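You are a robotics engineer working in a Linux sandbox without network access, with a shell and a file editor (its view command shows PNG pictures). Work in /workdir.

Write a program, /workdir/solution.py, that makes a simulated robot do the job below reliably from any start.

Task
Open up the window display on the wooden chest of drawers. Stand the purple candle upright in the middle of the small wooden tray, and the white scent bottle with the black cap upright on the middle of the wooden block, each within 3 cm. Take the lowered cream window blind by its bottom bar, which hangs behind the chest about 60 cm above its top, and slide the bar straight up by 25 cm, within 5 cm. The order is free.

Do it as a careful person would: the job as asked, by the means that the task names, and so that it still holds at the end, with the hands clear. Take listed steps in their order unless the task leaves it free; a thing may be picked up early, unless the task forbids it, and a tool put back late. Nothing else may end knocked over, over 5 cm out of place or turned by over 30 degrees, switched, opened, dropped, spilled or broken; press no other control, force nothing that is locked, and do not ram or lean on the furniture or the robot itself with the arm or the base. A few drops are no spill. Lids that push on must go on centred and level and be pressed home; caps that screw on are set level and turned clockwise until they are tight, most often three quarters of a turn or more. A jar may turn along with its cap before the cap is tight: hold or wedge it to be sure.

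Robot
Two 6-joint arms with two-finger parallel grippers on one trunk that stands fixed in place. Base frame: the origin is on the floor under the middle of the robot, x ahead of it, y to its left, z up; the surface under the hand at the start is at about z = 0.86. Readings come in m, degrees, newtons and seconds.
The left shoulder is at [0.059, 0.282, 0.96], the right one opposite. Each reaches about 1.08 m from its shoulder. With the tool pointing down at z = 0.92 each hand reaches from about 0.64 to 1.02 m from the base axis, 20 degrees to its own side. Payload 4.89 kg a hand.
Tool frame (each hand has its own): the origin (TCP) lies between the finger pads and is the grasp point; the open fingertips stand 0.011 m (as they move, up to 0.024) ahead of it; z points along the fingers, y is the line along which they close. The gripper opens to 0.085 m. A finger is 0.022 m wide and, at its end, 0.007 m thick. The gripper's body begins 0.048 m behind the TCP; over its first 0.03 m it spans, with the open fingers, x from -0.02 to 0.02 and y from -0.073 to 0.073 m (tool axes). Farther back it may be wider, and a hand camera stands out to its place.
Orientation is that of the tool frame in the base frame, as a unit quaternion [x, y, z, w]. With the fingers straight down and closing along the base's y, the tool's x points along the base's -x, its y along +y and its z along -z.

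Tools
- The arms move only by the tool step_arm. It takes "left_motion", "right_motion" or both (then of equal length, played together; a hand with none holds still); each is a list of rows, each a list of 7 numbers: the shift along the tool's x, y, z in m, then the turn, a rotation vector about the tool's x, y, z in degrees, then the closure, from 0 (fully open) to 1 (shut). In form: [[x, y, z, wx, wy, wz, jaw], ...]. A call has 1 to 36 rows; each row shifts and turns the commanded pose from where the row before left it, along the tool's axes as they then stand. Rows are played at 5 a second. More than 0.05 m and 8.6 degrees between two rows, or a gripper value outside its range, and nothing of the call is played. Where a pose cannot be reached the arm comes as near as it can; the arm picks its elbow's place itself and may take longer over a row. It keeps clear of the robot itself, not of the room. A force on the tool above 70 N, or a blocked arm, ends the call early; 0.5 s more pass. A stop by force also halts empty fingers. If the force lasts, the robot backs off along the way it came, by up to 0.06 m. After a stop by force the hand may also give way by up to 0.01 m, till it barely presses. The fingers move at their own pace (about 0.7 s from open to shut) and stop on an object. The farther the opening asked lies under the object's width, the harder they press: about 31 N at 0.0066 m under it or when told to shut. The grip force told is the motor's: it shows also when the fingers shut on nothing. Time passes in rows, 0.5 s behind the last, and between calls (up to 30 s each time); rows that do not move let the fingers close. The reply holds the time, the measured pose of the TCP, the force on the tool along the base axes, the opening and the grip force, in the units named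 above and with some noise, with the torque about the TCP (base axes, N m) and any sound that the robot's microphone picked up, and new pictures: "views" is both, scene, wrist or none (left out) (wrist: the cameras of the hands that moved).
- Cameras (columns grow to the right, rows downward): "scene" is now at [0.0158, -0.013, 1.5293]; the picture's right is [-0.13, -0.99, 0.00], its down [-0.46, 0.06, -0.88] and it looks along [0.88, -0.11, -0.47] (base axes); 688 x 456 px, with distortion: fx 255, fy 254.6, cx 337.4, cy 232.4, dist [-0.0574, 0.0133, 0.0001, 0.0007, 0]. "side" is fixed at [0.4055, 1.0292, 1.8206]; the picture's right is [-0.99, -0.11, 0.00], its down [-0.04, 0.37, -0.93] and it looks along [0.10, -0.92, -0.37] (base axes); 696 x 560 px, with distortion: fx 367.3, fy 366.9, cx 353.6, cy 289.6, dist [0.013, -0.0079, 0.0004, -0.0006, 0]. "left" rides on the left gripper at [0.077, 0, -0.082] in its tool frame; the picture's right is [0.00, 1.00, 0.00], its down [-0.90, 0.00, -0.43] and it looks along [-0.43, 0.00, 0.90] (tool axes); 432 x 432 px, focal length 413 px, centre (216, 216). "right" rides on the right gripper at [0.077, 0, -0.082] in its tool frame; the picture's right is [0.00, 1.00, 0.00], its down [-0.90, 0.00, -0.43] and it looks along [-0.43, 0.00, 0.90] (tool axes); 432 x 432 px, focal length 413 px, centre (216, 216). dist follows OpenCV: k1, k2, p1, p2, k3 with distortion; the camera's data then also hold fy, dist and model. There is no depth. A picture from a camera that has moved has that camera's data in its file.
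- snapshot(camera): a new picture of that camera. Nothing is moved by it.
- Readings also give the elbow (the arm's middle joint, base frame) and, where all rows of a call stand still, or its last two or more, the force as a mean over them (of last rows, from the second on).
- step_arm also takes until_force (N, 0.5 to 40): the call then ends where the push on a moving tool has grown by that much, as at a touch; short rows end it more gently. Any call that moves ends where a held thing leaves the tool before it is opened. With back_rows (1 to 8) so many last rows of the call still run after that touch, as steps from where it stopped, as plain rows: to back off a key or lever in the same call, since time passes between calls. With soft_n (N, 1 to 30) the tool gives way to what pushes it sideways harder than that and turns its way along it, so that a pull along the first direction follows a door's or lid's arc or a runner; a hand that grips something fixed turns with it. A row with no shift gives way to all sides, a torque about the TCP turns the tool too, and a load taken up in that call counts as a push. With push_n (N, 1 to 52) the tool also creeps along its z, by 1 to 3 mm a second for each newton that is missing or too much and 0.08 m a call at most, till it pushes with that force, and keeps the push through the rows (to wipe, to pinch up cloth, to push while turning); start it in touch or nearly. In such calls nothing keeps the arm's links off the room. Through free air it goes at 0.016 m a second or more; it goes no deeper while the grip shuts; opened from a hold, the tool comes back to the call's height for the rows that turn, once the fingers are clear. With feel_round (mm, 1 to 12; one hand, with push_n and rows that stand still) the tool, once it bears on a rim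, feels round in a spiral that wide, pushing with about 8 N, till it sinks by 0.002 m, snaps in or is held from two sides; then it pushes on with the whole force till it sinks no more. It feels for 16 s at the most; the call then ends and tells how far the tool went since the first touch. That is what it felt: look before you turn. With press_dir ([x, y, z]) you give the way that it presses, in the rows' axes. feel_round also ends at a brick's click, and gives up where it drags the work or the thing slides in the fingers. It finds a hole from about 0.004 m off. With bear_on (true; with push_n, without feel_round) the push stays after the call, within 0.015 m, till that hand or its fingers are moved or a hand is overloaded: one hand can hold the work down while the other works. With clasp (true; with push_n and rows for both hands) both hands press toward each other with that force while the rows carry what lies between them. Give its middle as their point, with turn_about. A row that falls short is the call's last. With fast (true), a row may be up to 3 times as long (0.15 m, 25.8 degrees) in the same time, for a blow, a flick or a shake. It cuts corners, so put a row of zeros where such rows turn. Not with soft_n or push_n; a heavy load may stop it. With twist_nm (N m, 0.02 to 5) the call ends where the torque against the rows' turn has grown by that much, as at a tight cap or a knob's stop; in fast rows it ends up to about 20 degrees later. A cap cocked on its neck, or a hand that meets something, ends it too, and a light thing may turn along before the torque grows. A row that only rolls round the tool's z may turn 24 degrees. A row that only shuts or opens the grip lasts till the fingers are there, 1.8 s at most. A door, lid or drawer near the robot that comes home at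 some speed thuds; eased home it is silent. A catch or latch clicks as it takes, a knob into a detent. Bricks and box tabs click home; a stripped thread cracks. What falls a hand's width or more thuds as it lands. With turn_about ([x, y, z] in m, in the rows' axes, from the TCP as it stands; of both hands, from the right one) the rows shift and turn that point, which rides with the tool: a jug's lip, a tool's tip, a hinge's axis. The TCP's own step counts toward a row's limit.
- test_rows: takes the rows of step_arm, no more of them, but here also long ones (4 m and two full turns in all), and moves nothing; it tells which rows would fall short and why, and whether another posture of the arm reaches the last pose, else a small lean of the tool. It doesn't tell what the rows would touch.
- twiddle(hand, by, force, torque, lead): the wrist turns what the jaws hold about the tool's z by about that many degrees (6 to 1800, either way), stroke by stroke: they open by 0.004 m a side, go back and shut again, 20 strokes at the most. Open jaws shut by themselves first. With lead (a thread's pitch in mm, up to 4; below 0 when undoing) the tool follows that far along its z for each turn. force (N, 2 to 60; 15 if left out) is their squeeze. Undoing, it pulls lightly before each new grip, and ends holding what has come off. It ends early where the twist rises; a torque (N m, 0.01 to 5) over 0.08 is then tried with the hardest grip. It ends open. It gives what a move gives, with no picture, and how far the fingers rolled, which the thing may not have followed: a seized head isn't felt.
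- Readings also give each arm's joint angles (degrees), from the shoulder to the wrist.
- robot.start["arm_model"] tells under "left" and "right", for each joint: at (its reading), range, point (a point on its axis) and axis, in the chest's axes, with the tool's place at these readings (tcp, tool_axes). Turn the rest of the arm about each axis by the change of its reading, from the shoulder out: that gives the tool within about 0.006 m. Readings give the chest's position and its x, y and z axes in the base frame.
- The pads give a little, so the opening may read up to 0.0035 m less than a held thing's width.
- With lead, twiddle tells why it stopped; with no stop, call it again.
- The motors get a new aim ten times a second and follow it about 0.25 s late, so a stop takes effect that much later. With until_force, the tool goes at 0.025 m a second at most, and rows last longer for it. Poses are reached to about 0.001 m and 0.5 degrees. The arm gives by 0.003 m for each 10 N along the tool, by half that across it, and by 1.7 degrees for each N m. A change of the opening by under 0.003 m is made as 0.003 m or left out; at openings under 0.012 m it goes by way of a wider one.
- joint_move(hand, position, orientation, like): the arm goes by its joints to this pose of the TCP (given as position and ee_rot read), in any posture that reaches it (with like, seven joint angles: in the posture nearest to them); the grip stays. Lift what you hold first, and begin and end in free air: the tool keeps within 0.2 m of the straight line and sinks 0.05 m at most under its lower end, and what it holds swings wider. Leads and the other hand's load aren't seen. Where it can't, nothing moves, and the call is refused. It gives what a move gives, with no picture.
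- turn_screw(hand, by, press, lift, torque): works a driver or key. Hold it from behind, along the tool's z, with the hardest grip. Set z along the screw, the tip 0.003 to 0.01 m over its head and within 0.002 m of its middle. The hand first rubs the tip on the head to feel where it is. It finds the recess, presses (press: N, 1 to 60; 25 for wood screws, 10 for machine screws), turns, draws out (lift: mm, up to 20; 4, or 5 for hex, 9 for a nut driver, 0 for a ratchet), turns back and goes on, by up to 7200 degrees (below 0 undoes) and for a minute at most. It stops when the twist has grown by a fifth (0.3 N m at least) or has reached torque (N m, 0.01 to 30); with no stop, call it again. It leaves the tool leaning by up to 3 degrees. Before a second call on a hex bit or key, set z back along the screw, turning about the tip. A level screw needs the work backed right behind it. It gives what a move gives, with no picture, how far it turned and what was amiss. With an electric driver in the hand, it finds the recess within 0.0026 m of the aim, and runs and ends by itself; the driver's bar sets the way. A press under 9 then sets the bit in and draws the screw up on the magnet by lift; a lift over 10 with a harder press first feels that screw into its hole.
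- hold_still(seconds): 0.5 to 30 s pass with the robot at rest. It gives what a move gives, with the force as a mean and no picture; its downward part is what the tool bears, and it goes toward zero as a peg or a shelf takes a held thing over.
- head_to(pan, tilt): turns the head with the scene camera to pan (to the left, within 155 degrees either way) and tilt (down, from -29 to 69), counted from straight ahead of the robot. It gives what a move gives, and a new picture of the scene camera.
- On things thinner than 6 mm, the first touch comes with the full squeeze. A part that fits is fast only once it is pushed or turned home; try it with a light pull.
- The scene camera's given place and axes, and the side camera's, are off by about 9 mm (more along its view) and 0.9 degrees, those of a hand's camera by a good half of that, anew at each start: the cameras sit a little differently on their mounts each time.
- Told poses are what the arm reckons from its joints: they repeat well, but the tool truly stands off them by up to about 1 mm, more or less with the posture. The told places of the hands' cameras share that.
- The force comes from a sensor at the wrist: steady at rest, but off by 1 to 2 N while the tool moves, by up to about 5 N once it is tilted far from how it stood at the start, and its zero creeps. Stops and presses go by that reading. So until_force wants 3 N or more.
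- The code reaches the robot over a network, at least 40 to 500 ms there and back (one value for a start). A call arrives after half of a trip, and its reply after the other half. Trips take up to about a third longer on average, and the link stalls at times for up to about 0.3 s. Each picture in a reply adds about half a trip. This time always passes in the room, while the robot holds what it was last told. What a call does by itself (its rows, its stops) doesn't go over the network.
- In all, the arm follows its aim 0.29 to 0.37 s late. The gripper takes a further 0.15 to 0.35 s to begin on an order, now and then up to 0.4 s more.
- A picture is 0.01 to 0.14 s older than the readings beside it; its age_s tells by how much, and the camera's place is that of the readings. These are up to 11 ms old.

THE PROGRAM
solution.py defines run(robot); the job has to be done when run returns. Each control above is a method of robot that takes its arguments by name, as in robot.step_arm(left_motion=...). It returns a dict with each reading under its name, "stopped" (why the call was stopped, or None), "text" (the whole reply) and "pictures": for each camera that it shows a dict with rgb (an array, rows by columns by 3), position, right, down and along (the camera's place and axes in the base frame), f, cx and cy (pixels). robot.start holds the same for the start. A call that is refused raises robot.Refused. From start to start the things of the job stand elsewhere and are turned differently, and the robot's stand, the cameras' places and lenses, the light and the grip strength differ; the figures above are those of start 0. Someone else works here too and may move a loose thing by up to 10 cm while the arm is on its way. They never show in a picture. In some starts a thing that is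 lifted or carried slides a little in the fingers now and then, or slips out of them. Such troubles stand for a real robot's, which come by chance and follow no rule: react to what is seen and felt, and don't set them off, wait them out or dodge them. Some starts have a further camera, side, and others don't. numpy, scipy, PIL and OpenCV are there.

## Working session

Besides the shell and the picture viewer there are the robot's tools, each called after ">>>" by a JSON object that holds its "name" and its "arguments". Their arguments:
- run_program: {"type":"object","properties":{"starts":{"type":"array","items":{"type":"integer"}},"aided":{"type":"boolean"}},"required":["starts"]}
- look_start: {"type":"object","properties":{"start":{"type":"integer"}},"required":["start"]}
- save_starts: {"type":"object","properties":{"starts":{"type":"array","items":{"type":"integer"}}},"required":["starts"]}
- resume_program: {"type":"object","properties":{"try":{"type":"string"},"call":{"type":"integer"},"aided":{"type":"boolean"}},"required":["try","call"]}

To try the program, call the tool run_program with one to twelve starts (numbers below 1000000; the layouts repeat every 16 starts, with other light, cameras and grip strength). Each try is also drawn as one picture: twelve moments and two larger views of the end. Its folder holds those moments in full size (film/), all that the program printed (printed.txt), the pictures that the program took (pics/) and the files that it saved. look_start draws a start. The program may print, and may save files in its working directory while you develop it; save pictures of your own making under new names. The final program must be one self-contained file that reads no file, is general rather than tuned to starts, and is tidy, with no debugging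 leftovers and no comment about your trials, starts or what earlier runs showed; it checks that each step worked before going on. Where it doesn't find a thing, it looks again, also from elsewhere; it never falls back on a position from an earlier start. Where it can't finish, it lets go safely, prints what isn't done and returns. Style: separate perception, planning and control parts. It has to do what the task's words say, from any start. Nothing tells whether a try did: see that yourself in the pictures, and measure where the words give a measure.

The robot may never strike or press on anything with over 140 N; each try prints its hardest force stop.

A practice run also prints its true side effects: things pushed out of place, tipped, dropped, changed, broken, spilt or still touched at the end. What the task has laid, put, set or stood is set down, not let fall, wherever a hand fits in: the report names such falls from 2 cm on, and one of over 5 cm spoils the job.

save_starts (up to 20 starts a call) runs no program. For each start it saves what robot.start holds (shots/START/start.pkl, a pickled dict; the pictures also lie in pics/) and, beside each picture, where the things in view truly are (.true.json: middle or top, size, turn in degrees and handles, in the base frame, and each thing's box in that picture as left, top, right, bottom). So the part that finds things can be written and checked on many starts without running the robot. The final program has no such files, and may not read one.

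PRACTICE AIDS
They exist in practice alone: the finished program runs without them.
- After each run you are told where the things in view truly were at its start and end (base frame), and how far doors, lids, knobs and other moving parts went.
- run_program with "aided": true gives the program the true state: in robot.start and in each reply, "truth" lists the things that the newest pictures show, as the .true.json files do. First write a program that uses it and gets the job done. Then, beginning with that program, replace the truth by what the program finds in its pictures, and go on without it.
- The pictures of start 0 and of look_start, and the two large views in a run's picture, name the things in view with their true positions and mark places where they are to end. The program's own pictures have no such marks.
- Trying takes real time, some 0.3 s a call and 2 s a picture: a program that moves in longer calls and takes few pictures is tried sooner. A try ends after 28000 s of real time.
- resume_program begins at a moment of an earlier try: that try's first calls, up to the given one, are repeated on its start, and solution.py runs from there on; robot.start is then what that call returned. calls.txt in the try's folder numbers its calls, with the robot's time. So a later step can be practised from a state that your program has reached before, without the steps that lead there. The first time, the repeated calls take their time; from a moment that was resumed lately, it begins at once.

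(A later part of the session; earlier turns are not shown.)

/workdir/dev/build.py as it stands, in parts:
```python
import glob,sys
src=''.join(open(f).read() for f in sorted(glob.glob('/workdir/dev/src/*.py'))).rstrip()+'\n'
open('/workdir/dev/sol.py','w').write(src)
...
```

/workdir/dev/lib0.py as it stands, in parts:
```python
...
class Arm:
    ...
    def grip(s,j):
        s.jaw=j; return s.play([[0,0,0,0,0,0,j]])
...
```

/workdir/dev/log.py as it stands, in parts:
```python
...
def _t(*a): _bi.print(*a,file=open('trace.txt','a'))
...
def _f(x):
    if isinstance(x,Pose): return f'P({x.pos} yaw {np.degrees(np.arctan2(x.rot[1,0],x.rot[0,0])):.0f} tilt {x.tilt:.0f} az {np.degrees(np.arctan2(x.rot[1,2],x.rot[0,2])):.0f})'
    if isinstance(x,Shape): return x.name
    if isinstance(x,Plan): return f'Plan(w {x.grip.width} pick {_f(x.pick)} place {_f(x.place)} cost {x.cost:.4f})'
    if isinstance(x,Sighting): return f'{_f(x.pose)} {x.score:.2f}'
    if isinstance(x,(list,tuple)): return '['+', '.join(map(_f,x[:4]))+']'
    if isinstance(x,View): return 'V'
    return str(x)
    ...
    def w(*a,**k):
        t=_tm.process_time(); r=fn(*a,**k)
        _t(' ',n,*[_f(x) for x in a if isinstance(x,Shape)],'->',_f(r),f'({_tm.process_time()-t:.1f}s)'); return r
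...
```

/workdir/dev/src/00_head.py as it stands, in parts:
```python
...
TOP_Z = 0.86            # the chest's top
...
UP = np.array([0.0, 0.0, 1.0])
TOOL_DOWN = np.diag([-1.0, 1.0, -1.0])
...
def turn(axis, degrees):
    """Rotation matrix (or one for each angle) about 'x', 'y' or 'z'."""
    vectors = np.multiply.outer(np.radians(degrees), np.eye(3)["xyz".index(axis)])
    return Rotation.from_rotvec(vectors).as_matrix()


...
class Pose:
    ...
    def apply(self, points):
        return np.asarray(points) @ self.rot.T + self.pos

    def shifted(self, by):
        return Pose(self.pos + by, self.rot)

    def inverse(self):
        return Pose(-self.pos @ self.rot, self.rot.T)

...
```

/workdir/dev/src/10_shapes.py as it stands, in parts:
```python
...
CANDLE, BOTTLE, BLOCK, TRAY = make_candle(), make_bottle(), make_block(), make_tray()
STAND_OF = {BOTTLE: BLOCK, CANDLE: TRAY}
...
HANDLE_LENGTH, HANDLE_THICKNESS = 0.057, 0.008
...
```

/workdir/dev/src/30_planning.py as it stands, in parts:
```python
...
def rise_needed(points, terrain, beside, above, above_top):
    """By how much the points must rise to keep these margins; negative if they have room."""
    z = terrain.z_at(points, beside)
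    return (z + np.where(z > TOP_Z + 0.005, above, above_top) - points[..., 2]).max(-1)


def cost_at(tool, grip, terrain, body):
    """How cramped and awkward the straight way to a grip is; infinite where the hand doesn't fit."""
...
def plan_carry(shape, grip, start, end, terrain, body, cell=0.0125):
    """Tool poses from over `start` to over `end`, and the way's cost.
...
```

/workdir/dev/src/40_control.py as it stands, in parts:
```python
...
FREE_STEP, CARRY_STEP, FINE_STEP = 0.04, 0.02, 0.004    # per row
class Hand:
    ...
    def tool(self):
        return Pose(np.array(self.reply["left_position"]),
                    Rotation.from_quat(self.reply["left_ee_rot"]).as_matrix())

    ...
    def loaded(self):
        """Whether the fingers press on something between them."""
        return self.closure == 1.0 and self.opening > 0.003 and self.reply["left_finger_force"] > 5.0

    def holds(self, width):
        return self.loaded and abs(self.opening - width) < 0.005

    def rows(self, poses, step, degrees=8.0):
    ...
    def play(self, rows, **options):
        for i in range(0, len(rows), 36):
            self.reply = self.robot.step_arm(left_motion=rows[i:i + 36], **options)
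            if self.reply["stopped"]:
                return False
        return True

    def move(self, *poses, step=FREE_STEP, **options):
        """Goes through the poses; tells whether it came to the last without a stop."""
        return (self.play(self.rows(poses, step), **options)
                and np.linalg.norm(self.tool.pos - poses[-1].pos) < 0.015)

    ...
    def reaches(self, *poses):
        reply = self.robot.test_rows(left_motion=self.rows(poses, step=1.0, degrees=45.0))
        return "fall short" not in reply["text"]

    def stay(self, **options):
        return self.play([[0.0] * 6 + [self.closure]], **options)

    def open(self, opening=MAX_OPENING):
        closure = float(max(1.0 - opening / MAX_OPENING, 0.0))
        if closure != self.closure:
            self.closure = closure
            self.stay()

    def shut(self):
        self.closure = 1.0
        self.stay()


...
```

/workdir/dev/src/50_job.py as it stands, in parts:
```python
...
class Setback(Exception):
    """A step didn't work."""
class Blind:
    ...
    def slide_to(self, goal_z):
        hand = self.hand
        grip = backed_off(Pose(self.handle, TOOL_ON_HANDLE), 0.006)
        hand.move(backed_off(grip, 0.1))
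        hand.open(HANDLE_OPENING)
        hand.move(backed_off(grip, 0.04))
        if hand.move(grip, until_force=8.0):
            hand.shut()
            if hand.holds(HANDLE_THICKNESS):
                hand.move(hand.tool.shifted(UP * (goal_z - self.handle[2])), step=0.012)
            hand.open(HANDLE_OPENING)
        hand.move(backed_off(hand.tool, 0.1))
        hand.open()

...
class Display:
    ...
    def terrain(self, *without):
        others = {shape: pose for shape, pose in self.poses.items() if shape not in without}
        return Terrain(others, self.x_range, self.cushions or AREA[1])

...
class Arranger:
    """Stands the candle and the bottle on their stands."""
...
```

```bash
        self.hand.move(at_travel_height(self.hand.tool, self.body), step=CARRY_STEP)
        self.hand.open()

    def move(self, shape):
        """Takes the thing and sets it down: on its stand if that can be done in one go."""
        display, stand = self.display, STAND_OF[shape]
        display.follow(stand, display.view_from(looking_at(display.seat(shape), 0.0)))
        plan = self.take(shape)
        taken, place = self.hand.tool, plan.place
        for _ in range(3):
            self.carry(shape, plan.grip, place)
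            upright = (place @ plan.grip.tool.inverse()).tilt < UPRIGHT
            shift = self.stand_shift(shape, plan.grip) if upright else np.zeros(3)
            if shift.any():
                place = place.shifted(shift)
            elif self.lower(shape, plan.grip, place):
                self.let_go()
                return
            else:
                break
        self.carry(shape, plan.grip, taken)
        raise Setback(f"the {stand.name} wasn't under the {shape.name}")

    def withdraw(self):
        """Sets down whatever the hand still holds, and takes the hand clear."""
        if self.hand.loaded:
            self.hand.touch_down(self.hand.tool.pos[2] - TOP_Z - 0.03)
        self.let_go()

    def arrange(self):
        display = self.display
        tries = dict.fromkeys(STAND_OF, 0)
        unsettled = set()       # things whose last move went wrong
        while True:
            display.survey()
            due = [shape for shape, stand in STAND_OF.items()
                   if shape in display.poses and stand in display.poses and tries[shape] < ATTEMPTS
                   and (shape in unsettled or display.miss(shape) > CENTRED)]
            if not due:
                return
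            if len(due) > 1:
                due.sort(key=lambda shape: (tries[shape] // 2, self.hindrance(shape)))
            shape = due[0]
            tries[shape] += 1
            try:
                self.move(shape)
                unsettled.discard(shape)
            except Setback as setback:
                print(f"Setback: {setback}; looking again.")
                unsettled.add(shape)
                self.withdraw()


def run(robot):
    hand, body = Hand(robot), ArmBody(robot.start)
    eye = Eye(hand)
    blind = Blind(hand, eye)
    try:
        blind.lift()
    except Setback as setback:
        print(f"Setback: {setback}.")
    display = Display(hand, eye, body, blind.handle)
    arranger = Arranger(display)
    try:
        arranger.arrange()
    except robot.Refused as refusal:
        print(f"The robot refused a call: {refusal}")
        arranger.withdraw()
    undone = ["blind"] * (not blind.raised) + [shape.name for shape in STAND_OF if display.miss(shape) > 0.027]
    if undone:
        print("Not done:", ", ".join(undone))
    else:
        print("The blind is up, the candle stands in the tray and the bottle on the block.")
E
python3 - <<'E'
s=open('/workdir/dev/log.py').read()
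s=s.replace("f'Plan(pick {_f(x.pick)} place {_f(x.place)} room {x.room} cost {x.cost:.4f})'","f'Plan(w {x.grip.width} pick {_f(x.pick)} place {_f(x.place)} cost {x.cost:.4f})'")
s=s.replace("for _n in ('find_bar','find_loose','find_stand','find_cushions','camera_correction')","for _n in ('find_bar','find_loose','find_stand','find_again','find_cushions','camera_correction','plan_laying')")
s=s.replace("for _n in ('inspect','choose_plan','sight','effort','carry','lower'): _wrap(Job,_n)","for _n in ('choose_plan','hindrance','stand_shift','lower'): _wrap(Arranger,_n)\n_wrap(Display,'follow')")
open('/workdir/dev/log.py','w').write(s)
E
cd /workdir && python3 dev/build.py log && python3 -c "import solution" && cat > /tmp/b.py <<'E'
import sys; sys.path.insert(0,'/workdir/dev')
from off import *
from data import load
import sol
ims=[]
for s in range(16):
    L=load(s); T=L[0]['T']; st=pickle.load(open(f'/workdir/shots/{s}/start.pkl','rb')); body=ArmBody(st)
    H=np.array(T['bar']['handles'][0]); hand=type('H',(),{})()
    d=Display(None,None,body,H); d.cushions=(H[1]-.315,H[1]+.215); d.poses={SH[n]:tpose(T[n],SH[n]) for n in SH}
    A=Arranger(d); t0=time.time(); h={sh.name:round(A.hindrance(sh),2) for sh in STAND_OF}
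    order=sorted(STAND_OF,key=lambda sh:h[sh.name]); out=f'{s} {h}'
    te=d.terrain(); im=cv2.applyColorMap((np.clip(te._grown[0.0],0,.15)/.15*255).astype(np.uint8),cv2.COLORMAP_BONE); im=cv2.resize(im,None,fx=3,fy=3,interpolation=0)
    for sh in order:
        t=d.terrain(sh); p=A.plans(sh,t)[0]; way,c=plan_carry(sh,p.grip,p.pick,p.place,t,body)
        ft=np.array([(w@p.grip.tool.inverse()).pos for w in way])
        out+=f' | {sh.name} w{p.grip.width} yaw {wrist_turn(p.pick.rot)[2]:.0f}>{wrist_turn(p.place.rot)[2]:.0f} c {p.cost:.4f} n {len(way)} high {ft[:,2].max()-TOP_Z:.3f} n>5cm {(ft[:,2]>TOP_Z+.05).sum()}'
        for f in ft: cv2.circle(im,tuple(((f[:2]-te.ORIGIN)/te.CELL*3).astype(int).tolist()),3,(0,255,0) if f[2]<TOP_Z+.03 else (0,255,255) if f[2]<TOP_Z+.05 else (0,0,255),-1)
        d.poses[sh]=p.place@p.grip.tool.inverse()
    print(out,round(time.time()-t0,1)); ims.append(im[280:800,300:820])
mont(ims,6,290,labels=range(16))
E
python3 /tmp/b.py
```

```text
0 {'bottle': np.float64(0.05), 'candle': np.float64(0.0)} | candle w0.076 yaw 4>-0 c 0.0056 n 18 high 0.047 n>5cm 0 | bottle w0.055 yaw 32>0 c 0.0068 n 23 high 0.112 n>5cm 12 1.3
1 {'bottle': np.float64(0.12), 'candle': np.float64(0.02)} | candle w0.076 yaw 9>0 c 0.0058 n 20 high 0.047 n>5cm 0 | bottle w0.055 yaw 8>0 c 0.0057 n 18 high 0.112 n>5cm 13 1.2
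2 {'bottle': np.float64(0.05), 'candle': np.float64(0.0)} | candle w0.076 yaw 1>0 c 0.0054 n 17 high 0.047 n>5cm 0 | bottle w0.055 yaw 34>0 c 0.0069 n 19 high 0.112 n>5cm 12 1.2
3 {'bottle': np.float64(0.05), 'candle': np.float64(0.16)} | bottle w0.055 yaw 11>0 c 0.0059 n 16 high 0.112 n>5cm 12 | candle w0.076 yaw -2>0 c 0.0055 n 23 high 0.047 n>5cm 0 1.1
4 {'bottle': np.float64(0.05), 'candle': np.float64(0.0)} | candle w0.076 yaw 0>0 c 0.0054 n 17 high 0.047 n>5cm 0 | bottle w0.055 yaw -28>0 c 0.0066 n 19 high 0.112 n>5cm 14 1.2
5 {'bottle': np.float64(0.05), 'candle': np.float64(0.0)} | candle w0.076 yaw -5>-0 c 0.0056 n 19 high 0.047 n>5cm 0 | bottle w0.055 yaw 43>0 c 0.0073 n 18 high 0.112 n>5cm 13 1.2
6 {'bottle': np.float64(0.05), 'candle': np.float64(0.0)} | candle w0.076 yaw 4>0 c 0.0056 n 17 high 0.047 n>5cm 0 | bottle w0.055 yaw -5>0 c 0.0056 n 18 high 0.112 n>5cm 12 1.1
7 {'bottle': np.float64(0.05), 'candle': np.float64(0.0)} | candle w0.076 yaw 1>0 c 0.0054 n 16 high 0.047 n>5cm 0 | bottle w0.055 yaw -1>0 c 0.0054 n 16 high 0.112 n>5cm 13 1.1
8 {'bottle': np.float64(0.05), 'candle': np.float64(0.0)} | candle w0.076 yaw -76>0 c 0.0088 n 22 high 0.047 n>5cm 0 | bottle w0.055 yaw 34>0 c 0.0069 n 21 high 0.112 n>5cm 12 1.6
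9 {'bottle': np.float64(0.05), 'candle': np.float64(0.0)} | candle w0.076 yaw -70>-0 c 0.0085 n 19 high 0.047 n>5cm 0 | bottle w0.055 yaw -16>0 c 0.0061 n 15 high 0.112 n>5cm 11 1.4
10 {'bottle': np.float64(0.05), 'candle': np.float64(0.0)} | candle w0.076 yaw 5>-0 c 0.0056 n 20 high 0.047 n>5cm 0 | bottle w0.055 yaw -41>0 c 0.0087 n 19 high 0.112 n>5cm 11 1.3
11 {'bottle': np.float64(0.05), 'candle': np.float64(0.0)} | candle w0.076 yaw -3>0 c 0.0055 n 18 high 0.047 n>5cm 0 | bottle w0.055 yaw 6>0 c 0.0056 n 17 high 0.112 n>5cm 13 1.2
12 {'bottle': np.float64(0.05), 'candle': np.float64(0.0)} | candle w0.076 yaw -50>0 c 0.0076 n 18 high 0.047 n>5cm 0 | bottle w0.055 yaw -26>0 c 0.0065 n 24 high 0.112 n>5cm 11 1.5
13 {'bottle': np.float64(0.08), 'candle': np.float64(0.08)} | bottle w0.055 yaw -51>0 c 0.0091 n 20 high 0.112 n>5cm 12 | candle w0.076 yaw 0>0 c 0.0054 n 17 high 0.047 n>5cm 0 1.4
14 {'bottle': np.float64(0.05), 'candle': np.float64(0.0)} | candle w0.076 yaw -2>-0 c 0.0055 n 20 high 0.047 n>5cm 0 | bottle w0.055 yaw -40>0 c 0.0072 n 23 high 0.112 n>5cm 14 1.3
15 {'bottle': np.float64(0.05), 'candle': np.float64(0.0)} | candle w0.076 yaw -27>0 c 0.0080 n 15 high 0.047 n>5cm 0 | bottle w0.055 yaw 3>0 c 0.0055 n 20 high 0.112 n>5cm 12 1.4
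```

View /tmp/m.png

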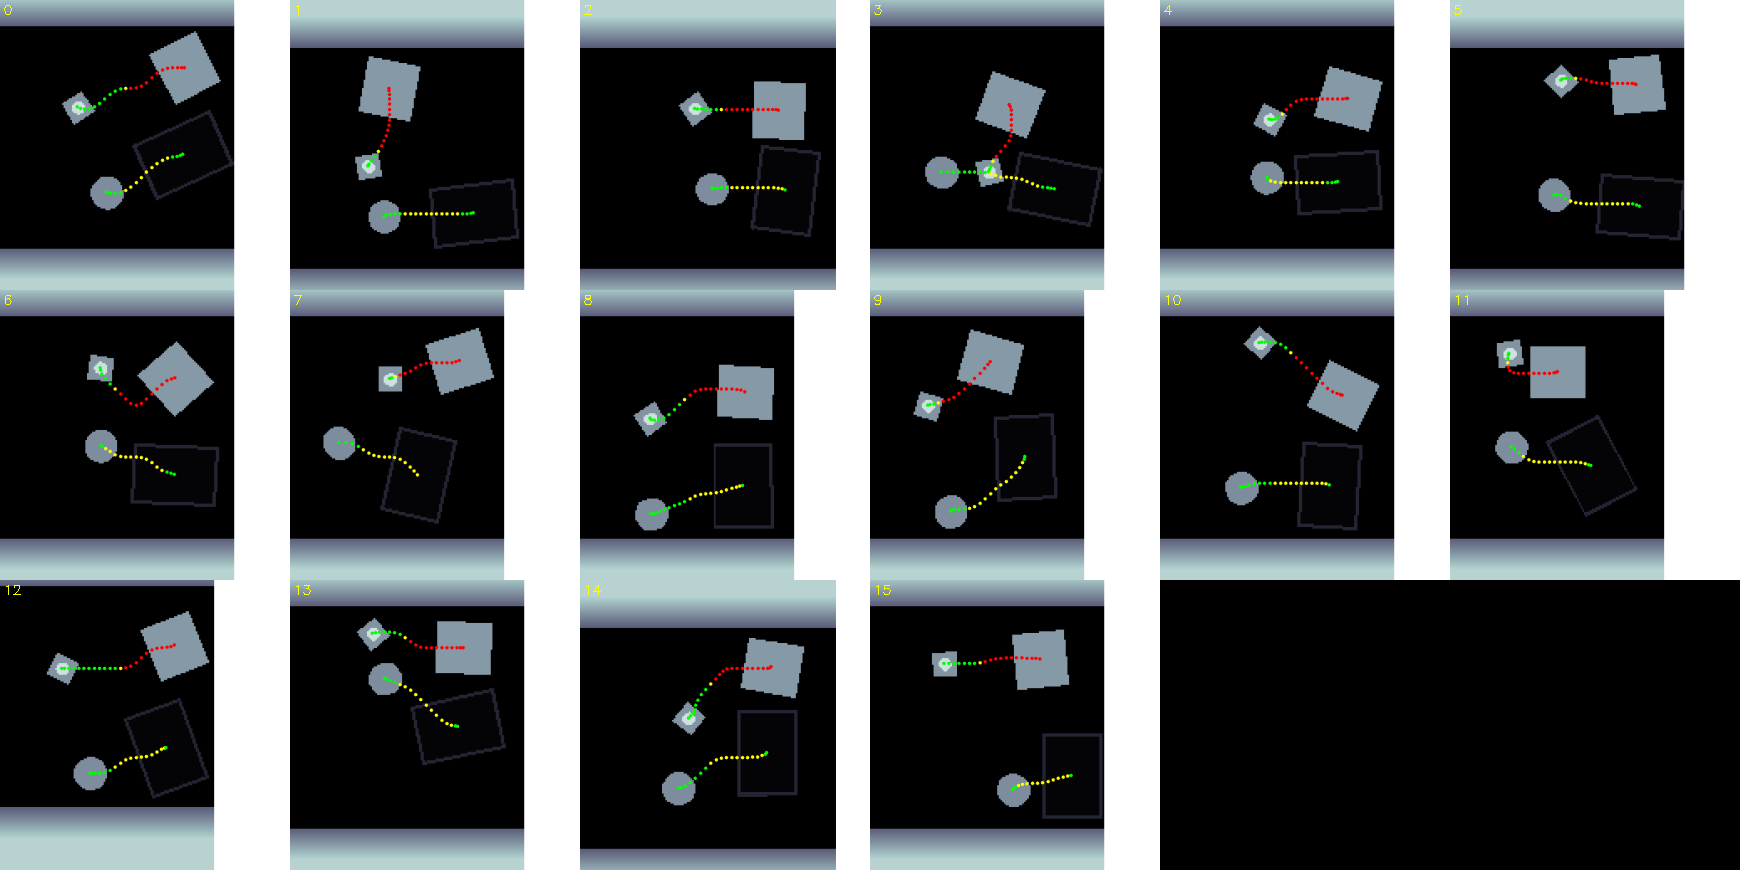

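>>> {"name": "run_program", "arguments": {"starts": [0,3,7,10,14,15], "aided": true}}

```text
start 0: the program ran to its end; ended at 203 s after 81 calls; force stops 0; side effects: none; picture: runs/006_start0/film.png
truly, at the start (base frame, m): scented candle middle [0.454, 0.333, 0.902], turned 16.0 degrees; day report tray middle [0.636, 0.242, 0.872], turned 156.0 degrees; sealed scent bottle middle [0.385, 0.129, 0.925], turned -32.0 degrees; wooden riser block middle [0.641, 0.035, 0.905], turned -118.0 degrees; right window blind bar middle [0.719, 0.25, 1.485], slid to 0.0 (shut 0.0, open 0.875); scatter cushion middle [0.518, -0.219, 0.918]
truly, at the end (base frame, m): scented candle middle [0.633, 0.241, 0.906], turned 18.0 degrees; day report tray middle [0.636, 0.242, 0.872], turned 156.0 degrees; sealed scent bottle middle [0.639, 0.033, 1.015], turned 0.0 degrees; wooden riser block middle [0.641, 0.035, 0.905], turned -118.0 degrees; right window blind bar middle [0.719, 0.25, 1.735], slid to 0.2504 (shut 0.0, open 0.875); scatter cushion middle [0.518, -0.219, 0.918]
truly, parts that move: right window blind bar slides from 0 (shut) to 875 (open) mm: 0 at the start, 0 to 250.4 on the way, 250.4 at the end; knee s drawer slides from 0 (shut) to 296 (open) mm: 0 at the start, 0 to 0 on the way, 0 at the end; wool s drawer slides from 0 (shut) to 296 (open) mm: 0 at the start, 0 to 0 on the way, 0 at the end; ankle s drawer slides from 0 (shut) to 296 (open) mm: 0 at the start, 0 to 0 on the way, 0 at the end; wool m drawer slides from 0 (shut) to 296 (open) mm: 0 at the start, 0 to 0 on the way, 0 at the end
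Setback: the candle slipped out; looking again.
The blind is up, the candle stands in the tray and the bottle on the block.

start 3: the program ran to its end; ended at 135 s after 62 calls; force stops 0; side effects: none; picture: runs/006_start3/film.png
truly, at the start (base frame, m): scented candle middle [0.37, 0.284, 0.902], turned -78.0 degrees; day report tray middle [0.64, 0.324, 0.872], turned 11.0 degrees; sealed scent bottle middle [0.484, 0.283, 0.925], turned -11.0 degrees; wooden riser block middle [0.533, 0.123, 0.905], turned 20.0 degrees; right window blind bar middle [0.719, 0.25, 1.485], slid to 0.0 (shut 0.0, open 0.875); scatter cushion middle [0.518, -0.219, 0.918]
truly, at the end (base frame, m): scented candle middle [0.642, 0.325, 0.906], turned -73.0 degrees; day report tray middle [0.64, 0.324, 0.872], turned 11.0 degrees; sealed scent bottle middle [0.535, 0.124, 1.015], turned 1.0 degrees; wooden riser block middle [0.533, 0.123, 0.905], turned 20.0 degrees; right window blind bar middle [0.719, 0.25, 1.738], slid to 0.2536 (shut 0.0, open 0.875); scatter cushion middle [0.518, -0.219, 0.918]
truly, parts that move: right window blind bar slides from 0 (shut) to 875 (open) mm: 0 at the start, 0 to 253.6 on the way, 253.6 at the end; knee s drawer slides from 0 (shut) to 296 (open) mm: 0 at the start, 0 to 0 on the way, 0 at the end; wool s drawer slides from 0 (shut) to 296 (open) mm: 0 at the start, 0 to 0 on the way, 0 at the end; knee m drawer slides from 0 (shut) to 296 (open) mm: 0 at the start, 0 to 0 on the way, 0 at the end; ankle s drawer slides from 0 (shut) to 296 (open) mm: 0 at the start, 0 to 0 on the way, 0 at the end
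The blind is up, the candle stands in the tray and the bottle on the block.

start 7: the program ran to its end; ended at 155 s after 62 calls; force stops 0; side effects: none; picture: runs/006_start7/film.png
truly, at the start (base frame, m): scented candle middle [0.316, 0.238, 0.902], turned -101.0 degrees; day report tray middle [0.505, 0.315, 0.872], turned -77.0 degrees; sealed scent bottle middle [0.438, 0.085, 0.925], turned -179.0 degrees; wooden riser block middle [0.604, 0.042, 0.905], turned -17.0 degrees; right window blind bar middle [0.669, 0.25, 1.485], slid to 0.0 (shut 0.0, open 0.875); scatter cushion middle [0.468, -0.219, 0.918]
truly, at the end (base frame, m): scented candle middle [0.506, 0.315, 0.906], turned -96.0 degrees; day report tray middle [0.505, 0.315, 0.872], turned -77.0 degrees; sealed scent bottle middle [0.606, 0.043, 1.015], turned -179.0 degrees; wooden riser block middle [0.604, 0.042, 0.905], turned -17.0 degrees; right window blind bar middle [0.669, 0.25, 1.738], slid to 0.2533 (shut 0.0, open 0.875); scatter cushion middle [0.468, -0.219, 0.918]
truly, parts that move: right window blind bar slides from 0 (shut) to 875 (open) mm: 0 at the start, 0 to 253.3 on the way, 253.3 at the end; knee s drawer slides from 0 (shut) to 296 (open) mm: 0 at the start, 0 to 0 on the way, 0 at the end; wool s drawer slides from 0 (shut) to 296 (open) mm: 0 at the start, 0 to 0 on the way, 0 at the end; knee m drawer slides from 0 (shut) to 296 (open) mm: 0 at the start, 0 to 0 on the way, 0 at the end; wool m drawer slides from 0 (shut) to 296 (open) mm: 0 at the start, 0 to 0 on the way, 0 at the end; sport s drawer slides from 0 (shut) to 296 (open) mm: 0 at the start, 0 to 0 on the way, 0 at the end
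The blind is up, the candle stands in the tray and the bottle on the block.

start 10: the program ran to its end; ended at 138 s after 63 calls; force stops 0; side effects: none; picture: runs/006_start10/film.png
truly, at the start (base frame, m): scented candle middle [0.393, 0.345, 0.902], turned -115.0 degrees; day report tray middle [0.605, 0.339, 0.872], turned 93.0 degrees; sealed scent bottle middle [0.437, -0.001, 0.925], turned 41.0 degrees; wooden riser block middle [0.635, 0.124, 0.905], turned 26.0 degrees; right window blind bar middle [0.719, 0.25, 1.485], slid to 0.0 (shut 0.0, open 0.875); scatter cushion middle [0.518, -0.219, 0.918]
truly, at the end (base frame, m): scented candle middle [0.602, 0.337, 0.906], turned -120.0 degrees; day report tray middle [0.605, 0.339, 0.872], turned 93.0 degrees; sealed scent bottle middle [0.634, 0.123, 1.015], turned 90.0 degrees; wooden riser block middle [0.635, 0.124, 0.905], turned 26.0 degrees; right window blind bar middle [0.719, 0.25, 1.736], slid to 0.2511 (shut 0.0, open 0.875); scatter cushion middle [0.518, -0.219, 0.918]
truly, parts that move: right window blind bar slides from 0 (shut) to 875 (open) mm: 0 at the start, 0 to 251.1 on the way, 251.1 at the end; knee s drawer slides from 0 (shut) to 296 (open) mm: 0 at the start, 0 to 0 on the way, 0 at the end; wool s drawer slides from 0 (shut) to 296 (open) mm: 0 at the start, 0 to 0 on the way, 0 at the end; ankle s drawer slides from 0 (shut) to 296 (open) mm: 0 at the start, 0 to 0 on the way, 0 at the end; knee m drawer slides from 0 (shut) to 296 (open) mm: 0 at the start, 0 to 0 on the way, 0 at the end; sport s drawer slides from 0 (shut) to 296 (open) mm: 0 at the start, 0 to 0 on the way, 0 at the end; wool m drawer slides from 0 (shut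) to 296 (open) mm: 0 at the start, 0 to 0 on the way, 0 at the end
The blind is up, the candle stands in the tray and the bottle on the block.

start 14: the program ran to its end; ended at 149 s after 62 calls; force stops 0; side effects: none; picture: runs/006_start14/film.png
truly, at the start (base frame, m): scented candle middle [0.435, 0.371, 0.902], turned 62.0 degrees; day report tray middle [0.646, 0.286, 0.872], turned 90.0 degrees; sealed scent bottle middle [0.459, 0.203, 0.925], turned 40.0 degrees; wooden riser block middle [0.657, 0.081, 0.905], turned 10.0 degrees; right window blind bar middle [0.769, 0.3, 1.485], slid to 0.0 (shut 0.0, open 0.875); scatter cushion middle [0.568, -0.169, 0.918]
truly, at the end (base frame, m): scented candle middle [0.648, 0.285, 0.906], turned 68.0 degrees; day report tray middle [0.646, 0.286, 0.872], turned 90.0 degrees; sealed scent bottle middle [0.657, 0.08, 1.015], turned 0.0 degrees; wooden riser block middle [0.657, 0.081, 0.905], turned 10.0 degrees; right window blind bar middle [0.769, 0.3, 1.738], slid to 0.2534 (shut 0.0, open 0.875); scatter cushion middle [0.568, -0.169, 0.918]
truly, parts that move: right window blind bar slides from 0 (shut) to 875 (open) mm: 0 at the start, 0 to 253.4 on the way, 253.4 at the end; knee s drawer slides from 0 (shut) to 296 (open) mm: 0 at the start, 0 to 0 on the way, 0 at the end; wool s drawer slides from 0 (shut) to 296 (open) mm: 0 at the start, 0 to 0 on the way, 0 at the end; knee m drawer slides from 0 (shut) to 296 (open) mm: 0 at the start, 0 to 0 on the way, 0 at the end; ankle s drawer slides from 0 (shut) to 296 (open) mm: 0 at the start, 0 to 0 on the way, 0 at the end; wool m drawer slides from 0 (shut) to 296 (open) mm: 0 at the start, 0 to 0 on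 the way, 0 at the end
The blind is up, the candle stands in the tray and the bottle on the block.

start 15: the program ran to its end; ended at 131 s after 62 calls; force stops 0; side effects: none; picture: runs/006_start15/film.png
truly, at the start (base frame, m): scented candle middle [0.541, 0.374, 0.902], turned -173.0 degrees; day report tray middle [0.681, 0.34, 0.872], turned 90.0 degrees; sealed scent bottle middle [0.377, 0.073, 0.925], turned -93.0 degrees; wooden riser block middle [0.606, 0.062, 0.905], turned 85.0 degrees; right window blind bar middle [0.719, 0.25, 1.485], slid to 0.0 (shut 0.0, open 0.875); scatter cushion middle [0.518, -0.219, 0.918]
truly, at the end (base frame, m): scented candle middle [0.683, 0.342, 0.906], turned -171.0 degrees; day report tray middle [0.681, 0.34, 0.872], turned 90.0 degrees; sealed scent bottle middle [0.607, 0.062, 1.015], turned -91.0 degrees; wooden riser block middle [0.606, 0.062, 0.905], turned 85.0 degrees; right window blind bar middle [0.719, 0.25, 1.738], slid to 0.2528 (shut 0.0, open 0.875); scatter cushion middle [0.518, -0.219, 0.918]
truly, parts that move: right window blind bar slides from 0 (shut) to 875 (open) mm: 0 at the start, 0 to 252.8 on the way, 252.8 at the end; knee s drawer slides from 0 (shut) to 296 (open) mm: 0 at the start, 0 to 0 on the way, 0 at the end; wool s drawer slides from 0 (shut) to 296 (open) mm: 0 at the start, 0 to 0 on the way, 0 at the end; knee m drawer slides from 0 (shut) to 296 (open) mm: 0 at the start, 0 to 0 on the way, 0 at the end; wool m drawer slides from 0 (shut) to 296 (open) mm: 0 at the start, 0 to 0 on the way, 0 at the end; sport s drawer slides from 0 (shut) to 296 (open) mm: 0 at the start, 0 to 0 on the way, 0 at the end
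The blind is up, the candle stands in the tray and the bottle on the block.
```

```bash
cd /workdir && grep -v scores runs/006_start0/trace.txt | cut -c1-210 | sed -n 20,90p; for s in 3 7 10 14 15; do grep -E "stand_shift|stopped" -B2 runs/006_start$s/trace.txt | grep -E "scores|stopped|again" | cut -c1-110; done
```

```text
18 PIC 4 ['left'] [('candle', [0.454, 0.333, 0.902], 0), ('bottle', [0.385, 0.129, 0.925], 0)]
  find_bar -> [0.686 0.248 1.709] (0.2s)
19 step_arm 44.5 [0.3469, 0.3204, 1.3495] F [0.2, -0.4, 0.4] w 0.0852 0.0 q [-7, -20, 0, 74, 54, 90, -7] 
20 PIC 5 ['left'] [('candle', [0.454, 0.333, 0.902], 0), ('bottle', [0.385, 0.129, 0.925], 0)]
21 step_arm 48.5 [0.3452, 0.0802, 1.3502] F [0.1, 0.6, -0.3] w 0.0852 0.0 q [32, -1, 0, 59, 58, 90, 33] 
22 PIC 6 ['left'] [('candle', [0.454, 0.333, 0.902], 0), ('bottle', [0.385, 0.129, 0.925], 0)]
  find_stand block -> P([0.6371 0.0311 0.86  ] yaw 62 tilt 0 az 0) (1.6s)
  find_loose candle -> P([0.4497 0.3296 0.86  ] yaw -2 tilt 0 az 0) (1.3s)
  find_loose bottle -> P([0.3808 0.1257 0.86  ] yaw 57 tilt 0 az 0) (1.8s)
  find_stand block -> P([0.6371 0.0311 0.86  ] yaw 62 tilt 0 az 0) (1.3s)
  find_stand tray -> P([0.6283 0.2373 0.86  ] yaw 156 tilt 0 az 0) (1.1s)
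  find_cushions -> [-0.06799999999999987, 0.46400000000000063] (0.0s)
  hindrance bottle -> 0.05 (0.5s)
  hindrance candle -> 0.0 (0.4s)
23 step_arm 60.7 [0.5153, 0.2373, 1.1328] F [-0.2, -0.1, 0.2] w 0.0852 0.1 q [6, -3, 0, 94, 91, 90, 6] 
24 PIC 7 ['left'] [('candle', [0.454, 0.333, 0.902], 0), ('bottle', [0.385, 0.129, 0.925], 0)]
  find_again tray -> P([0.6339 0.2394 0.86  ] yaw 156 tilt 0 az 0) (0.3s)
  follow tray -> 0.005970681911182143 (0.3s)
  choose_plan candle -> Plan(w 0.076 pick P([0.4497 0.3296 0.918 ] yaw 178 tilt 180 az 0) place P([0.6339 0.2394 0.922 ] yaw 180 tilt 180 az 0) cost 0.0055) (0.2s)
26 step_arm 64.9 [0.4501, 0.3292, 1.1313] F [0.5, -0.2, -0.1] w 0.0852 0.1 q [-6, -16, 0, 105, 90, 90, -8] 
27 PIC 8 ['left'] [('candle', [0.454, 0.333, 0.902], 0), ('bottle', [0.385, 0.129, 0.925], 0)]
  find_again candle -> P([0.4522 0.3315 0.86  ] yaw -2 tilt 0 az 0) (0.4s)
  follow candle -> 0.0031465736579036215 (0.4s)
28 step_arm 69.0 [0.449, 0.3293, 1.0075] F [-0.3, 0.2, 0.3] w 0.0852 0.0 q [-7, -13, 0, 121, 108, 90, -9] 
29 PIC 9 ['left'] [('candle', [0.454, 0.333, 0.902], 0), ('bottle', [0.385, 0.129, 0.925], 0)]
  find_again candle -> P([0.4536 0.3324 0.86  ] yaw -2 tilt 0 az 0) (0.5s)
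  follow candle -> 0.0016097988453944436 (0.5s)
30 step_arm 72.0 [0.4538, 0.3319, 0.998] F [0.6, -0.3, 0.7] w 0.0852 0.2 q [-7, -12, 0, 122, 110, 90, -9] 
31 step_arm 76.2 [0.4545, 0.3325, 0.9179] F [0.3, 0.0, 0.0] w 0.0852 0.0 q [-7, -6, 0, 130, 125, 90, -9] 
32 step_arm 78.6 [0.4543, 0.3325, 0.918] F [0.2, 0.0, 0.5] w 0.0756 30.5 q [-7, -6, 0, 130, 125, 90, -9] 
33 step_arm 82.1 [0.5257, 0.2959, 0.9687] F [0.0, -2.2, 6.0] w 0.0 22.1 q [-1, 2, 0, 115, 116, 90, -1] stopped in row 11 (left hand): the held thing left the tool; the comma
PRINT Setback: the candle slipped out; looking again.
34 step_arm 84.0 [0.5256, 0.2959, 0.9687] F [0.4, -0.2, 0.1] w 0.024 0.1 q [-1, 2, 0, 115, 116, 90, -1] 
35 step_arm 86.8 [0.5257, 0.297, 1.1308] F [-0.1, 0.1, -0.6] w 0.024 0.1 q [-1, -4, 0, 96, 92, 90, -1] 
36 step_arm 88.8 [0.5257, 0.2969, 1.1307] F [0.3, -0.1, -0.7] w 0.0852 0.0 q [-1, -4, 0, 96, 92, 90, -1] 
37 step_arm 91.6 [0.3457, 0.3202, 1.3493] F [0.2, 0.0, -0.4] w 0.0852 0.0 q [-7, -20, 0, 74, 54, 90, -7] 
38 PIC 10 ['left'] [('candle', [0.492, 0.315, 0.902], 0), ('bottle', [0.385, 0.129, 0.925], 0)]
39 step_arm 95.5 [0.3449, 0.0802, 1.3497] F [0.1, 0.8, 0.0] w 0.0852 0.1 q [33, -1, 0, 59, 58, 90, 33] 
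40 PIC 11 ['left'] [('candle', [0.492, 0.315, 0.902], 0), ('bottle', [0.385, 0.129, 0.925], 0)]
  find_stand block -> P([0.6373 0.0309 0.86  ] yaw 63 tilt 0 az 0) (1.6s)
  find_loose candle -> P([0.4847 0.3099 0.86  ] yaw -8 tilt 0 az 0) (1.5s)
  find_loose bottle -> P([0.3807 0.1254 0.86  ] yaw -33 tilt 0 az 0) (1.8s)
  find_stand block -> P([0.6373 0.0309 0.86  ] yaw 63 tilt 0 az 0) (1.3s)
  find_stand tray -> P([0.6284 0.2378 0.86  ] yaw 156 tilt 0 az 0) (1.1s)
  hindrance bottle -> 0.05 (0.5s)
  hindrance candle -> 0.0 (0.4s)
41 step_arm 107.7 [0.5164, 0.2364, 1.1325] F [0.3, -0.5, 0.4] w 0.0852 0.0 q [6, -2, 0, 94, 92, 90, 6] 
42 PIC 12 ['left'] [('candle', [0.492, 0.315, 0.902], 0), ('bottle', [0.385, 0.129, 0.925], 0)]
  find_again tray -> P([0.6318 0.2404 0.86  ] yaw 156 tilt 0 az 0) (0.3s)
  follow tray -> 0.004360432177662044 (0.3s)
  choose_plan candle -> Plan(w 0.076 pick P([0.4847 0.3099 0.918 ] yaw -178 tilt 180 az 0) place P([0.6318 0.2404 0.922 ] yaw 180 tilt 180 az 0) cost 0.0055) (0.2s)
44 step_arm 111.5 [0.485, 0.3097, 1.1317] F [0.5, -0.4, 0.0] w 0.0852 0.2 q [-3, -10, 0, 101, 91, 90, -2] 
45 PIC 13 ['left'] [('candle', [0.492, 0.315, 0.902], 0), ('bottle', [0.385, 0.129, 0.925], 0)]
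  find_again candle -> P([0.4893 0.3134 0.86  ] yaw -3 tilt 0 az 0) (0.4s)
  follow candle -> 0.00575776676337476 (0.4s)
46 step_arm 115.6 [0.4843, 0.3102, 1.0079] F [0.5, -0.1, 0.1] w 0.0852 0.0 q [-3, -7, 0, 117, 110, 90, -1] 
47 PIC 14 ['left'] [('candle', [0.492, 0.315, 0.902], 0), ('bottle', [0.385, 0.129, 0.925], 0)]
  find_again candle -> P([0.4914 0.3144 0.86  ] yaw 4 tilt 0 az 0) (0.4s)
  follow candle -> 0.0023051733056061166 (0.4s)
48 step_arm 118.5 [0.4911, 0.3145, 0.9979] F [0.1, -0.2, 0.3] w 0.0852 0.0 q [-4, -6, 0, 117, 111, 90, 0] 
49 step_arm 122.7 [0.4916, 0.3143, 0.9176] F [0.0, 0.1, 0.1] w 0.0852 0.0 q [-4, 0, 0, 125, 125, 90, 0] 
50 step_arm 124.9 [0.4914, 0.3146, 0.9178] F [0.2, -1.1, -0.2] w 0.0756 30.8 q [-4, 0, 0, 125, 125, 90, 0] 
51 step_arm 129.3 [0.6316, 0.2405, 0.9436] F [-0.6, 0.5, -3.9] w 0.0756 30.8 q [4, 18, 0, 98, 117, 90, 4] 
52 PIC 15 ['left'] [('candle', [0.632, 0.241, 0.929], 1), ('bottle', [0.385, 0.129, 0.925], 0)]
  find_again tray -> None (0.3s)
  stand_shift candle -> [0. 0. 0.] (0.3s)
53 step_arm 133.4 [0.6321, 0.2407, 0.9221] F [0.1, 0.1, -1.8] w 0.0756 30.4 q [4, 20, 0, 100, 120, 90, 4] stopped in row 8 (left hand): the force on the tool changed by as much
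  lower candle -> True (0.0s)
54 step_arm 135.1 [0.6321, 0.2407, 0.9222] F [-0.1, 0.1, 0.2] w 0.0848 0.0 q [4, 20, 0, 100, 120, 90, 4] 
55 step_arm 138.4 [0.6317, 0.2414, 1.1326] F [0.3, -0.2, -0.7] w 0.0852 0.0 q [4, 12, 0, 78, 90, 90, 4] 
56 step_arm 141.5 [0.3462, 0.3204, 1.3487] F [-0.1, -0.1, -0.5] w 0.0852 0.1 q [-7, -20, 0, 74, 54, 90, -7] 
      scores [0.71, 0.65, 0.71, 0.63]
  find_again block -> P([0.5338 0.1233 0.86  ] yaw 20 tilt 0 az 0) (0.3s)
36 step_arm 77.8 [0.5367, 0.1241, 1.0373] F [0.0, -0.7, -1.5] w 0.0551 35.9 q [18, 9, 0, 96, 105, 90, 18] stop
      scores [0.34, 0.27, 0.34, 0.34]
  find_again tray -> None (0.3s)
56 step_arm 123.8 [0.6429, 0.3247, 0.9229] F [0.3, -0.5, -2.4] w 0.0749 36.2 q [-4, 19, 0, 102, 120, 90, -4] s
      scores [0.31, 0.28, 0.24, 0.2]
  find_again tray -> None (0.3s)
35 step_arm 89.5 [0.5061, 0.3151, 0.9215] F [0.3, -0.1, -2.3] w 0.0757 23.9 q [-4, 2, 0, 122, 124, 90, -4] sto
      scores [0.69, 0.66, 0.42, 0.43]
  find_again block -> P([0.6043 0.0425 0.86  ] yaw -16 tilt 0 az 0) (0.4s)
55 step_arm 140.6 [0.6065, 0.0429, 1.037] F [0.4, 0.0, -1.8] w 0.0551 23.4 q [23, 23, 0, 78, 101, 90, 23] stop
      scores [0.28, 0.18, 0.17, 0.19]
  find_again tray -> None (0.3s)
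35 step_arm 77.5 [0.6024, 0.3375, 0.9246] F [-0.4, 0.0, -1.6] w 0.0757 20.2 q [-6, 13, 0, 108, 122, 90, -5] st
      scores [0.63, 0.57, 0.63, 0.41]
  find_again block -> P([0.6357 0.1233 0.86  ] yaw 25 tilt 0 az 0) (0.3s)
55 step_arm 124.7 [0.6346, 0.1229, 1.0425] F [0.0, 0.0, -1.0] w 0.0548 20.4 q [16, 20, 0, 80, 100, 90, 15] sto
56 step_arm 125.8 [0.6346, 0.123, 1.0425] F [-0.1, -0.4, -0.7] w 0.0548 20.0 q [16, 20, 0, 80, 101, 90, 15] st
      scores [0.3, 0.27, 0.28, 0.22]
  find_again tray -> None (0.4s)
35 step_arm 84.6 [0.6475, 0.2853, 0.9237] F [0.5, 0.0, -1.8] w 0.0757 40.7 q [0, 20, 0, 100, 120, 90, 0] stopp
      scores [0.66, 0.63, 0.66, 0.66]
  find_again block -> P([0.6574 0.0805 0.86  ] yaw 9 tilt 0 az 0) (0.4s)
55 step_arm 135.4 [0.6574, 0.08, 1.037] F [0.4, -0.3, -1.6] w 0.0553 40.1 q [18, 26, 0, 73, 99, 90, 18] stoppe
      scores [0.31, 0.26, 0.23, 0.18]
  find_again tray -> None (0.4s)
35 step_arm 74.2 [0.6832, 0.3423, 0.9226] F [-0.7, 0.2, -1.7] w 0.0756 41.3 q [-5, 23, 0, 95, 118, 90, -5] sto
      scores [0.65, 0.61, 0.65, 0.55]
  find_again block -> P([0.6065 0.0627 0.86  ] yaw 86 tilt 0 az 0) (0.4s)
55 step_arm 120.2 [0.6087, 0.0624, 1.0372] F [-0.4, 0.0, -1.5] w 0.0552 41.4 q [21, 22, 0, 80, 101, 90, 21] st
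```

```bash
cd /workdir && cat > dev/ed.py <<'E'
def sub(f,a,b):
    f='/workdir/dev/src/'+f if not f.startswith('/') else f
    s=open(f).read(); assert s.count(a)==1,(f,s.count(a),a); open(f,'w').write(s.replace(a,b))
H,S,P,L,C,J='00_head.py','10_shapes.py','20_perception.py','30_planning.py','40_control.py','50_job.py'
E
python3 - <<'E'
import sys; sys.path.insert(0,'/workdir/dev')
from ed import *
sub(C,'''        return self.closure == 1.0 and self.opening > 0.003 and self.reply["left_finger_force"] > 5.0''','''        return self.opening > 0.003 and self.reply["left_finger_force"] > 5.0''')
sub(C,'''    def shut(self):
        self.closure = 1.0
        self.stay()
''','''    def grip(self, width):
        """Closes far enough under the width for the full force; tells whether that width is held."""
        self.open(max(width - 0.012, 0.0))
        return self.holds(width)
''')
sub(J,'''            hand.shut()
            if hand.holds(HANDLE_THICKNESS):''','''            if hand.grip(HANDLE_THICKNESS):''')
sub(J,'''        hand.shut()
        if not hand.holds(plan.grip.width):''','''        if not hand.grip(plan.grip.width):''')
E
cat > dev/drop_part.py <<'E'

# ---- injected drops (practice only)
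_MODE='@MODE@'
_carry=Arranger.carry; _done=set()
def _drop(self,shape,grip,place):
    if shape in _done: return _carry(self,shape,grip,place)
    _done.add(shape); h=self.hand
    rng=np.random.default_rng(int(abs(h.robot.start['pictures']['left']['rgb'][::7,::7].astype(int).sum()))+len(_done))
    way,_=plan_carry(shape,grip,h.tool,place,self.display.terrain(shape),self.body)
    st=STAND_OF[shape]; inv=self.display.poses[st].inverse(); half=np.array([.1,.07]) if st is TRAY else np.array([.065,.06])
    d=np.array([(abs(inv.apply(w.pos)[:2])-half).max() for w in way])
    if _MODE=='edge':
        want=rng.uniform(-.03,.03) if st is TRAY else rng.uniform(-.004,.03)
        k=int(np.argmin(abs(d-want))); rows=h.rows(way[:k+1],CARRY_STEP); n=len(rows); rows=h.rows(way[:k+2],CARRY_STEP)
        h.play(rows[:n]); h.open(grip.width+.02)
    else:
        te=self.display.terrain(shape)
        for _ in range(300):
            k=rng.integers(len(way)); az=rng.uniform(0,360); R=turn('z',az)@turn('y',55)@turn('z',-az)
            base=way[k].pos+np.r_[rng.normal(0,.04,2),0]; t=Pose(base,R@turn('z',az+rng.choice([0,180]))@TOOL_DOWN)
            pts=(t@grip.tool.inverse()).apply(np.vstack(shape.solids)); t=t.shifted(UP*rise_needed(pts,te,.01,.004,.004))
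            top=(t@grip.tool.inverse()).apply(UP*.13)
            if (t@grip.tool.inverse()).pos[2]<TOP_Z+.06 and top[0]>te.x_range[0]+.07 and t.pos[0]>te.x_range[0]+.07 and cost_at(t,grip,te,self.body)<1 and h.reaches(t.shifted(.03*UP),t): break
        _carry(self,shape,grip,t); h.move(t,step=.01); h.open(grip.width+.02)
    _t('DROPPED',shape.name,_f(h.tool)); raise Setback('injected drop')
Arranger.carry=_drop
E
for m in edge tip; do (cat dev/log.py; sed "s/@MODE@/$m/" dev/drop_part.py) > dev/$m.py; done; python3 dev/build.py edge; python3 -c "import solution"
```

```text
(no output)
```

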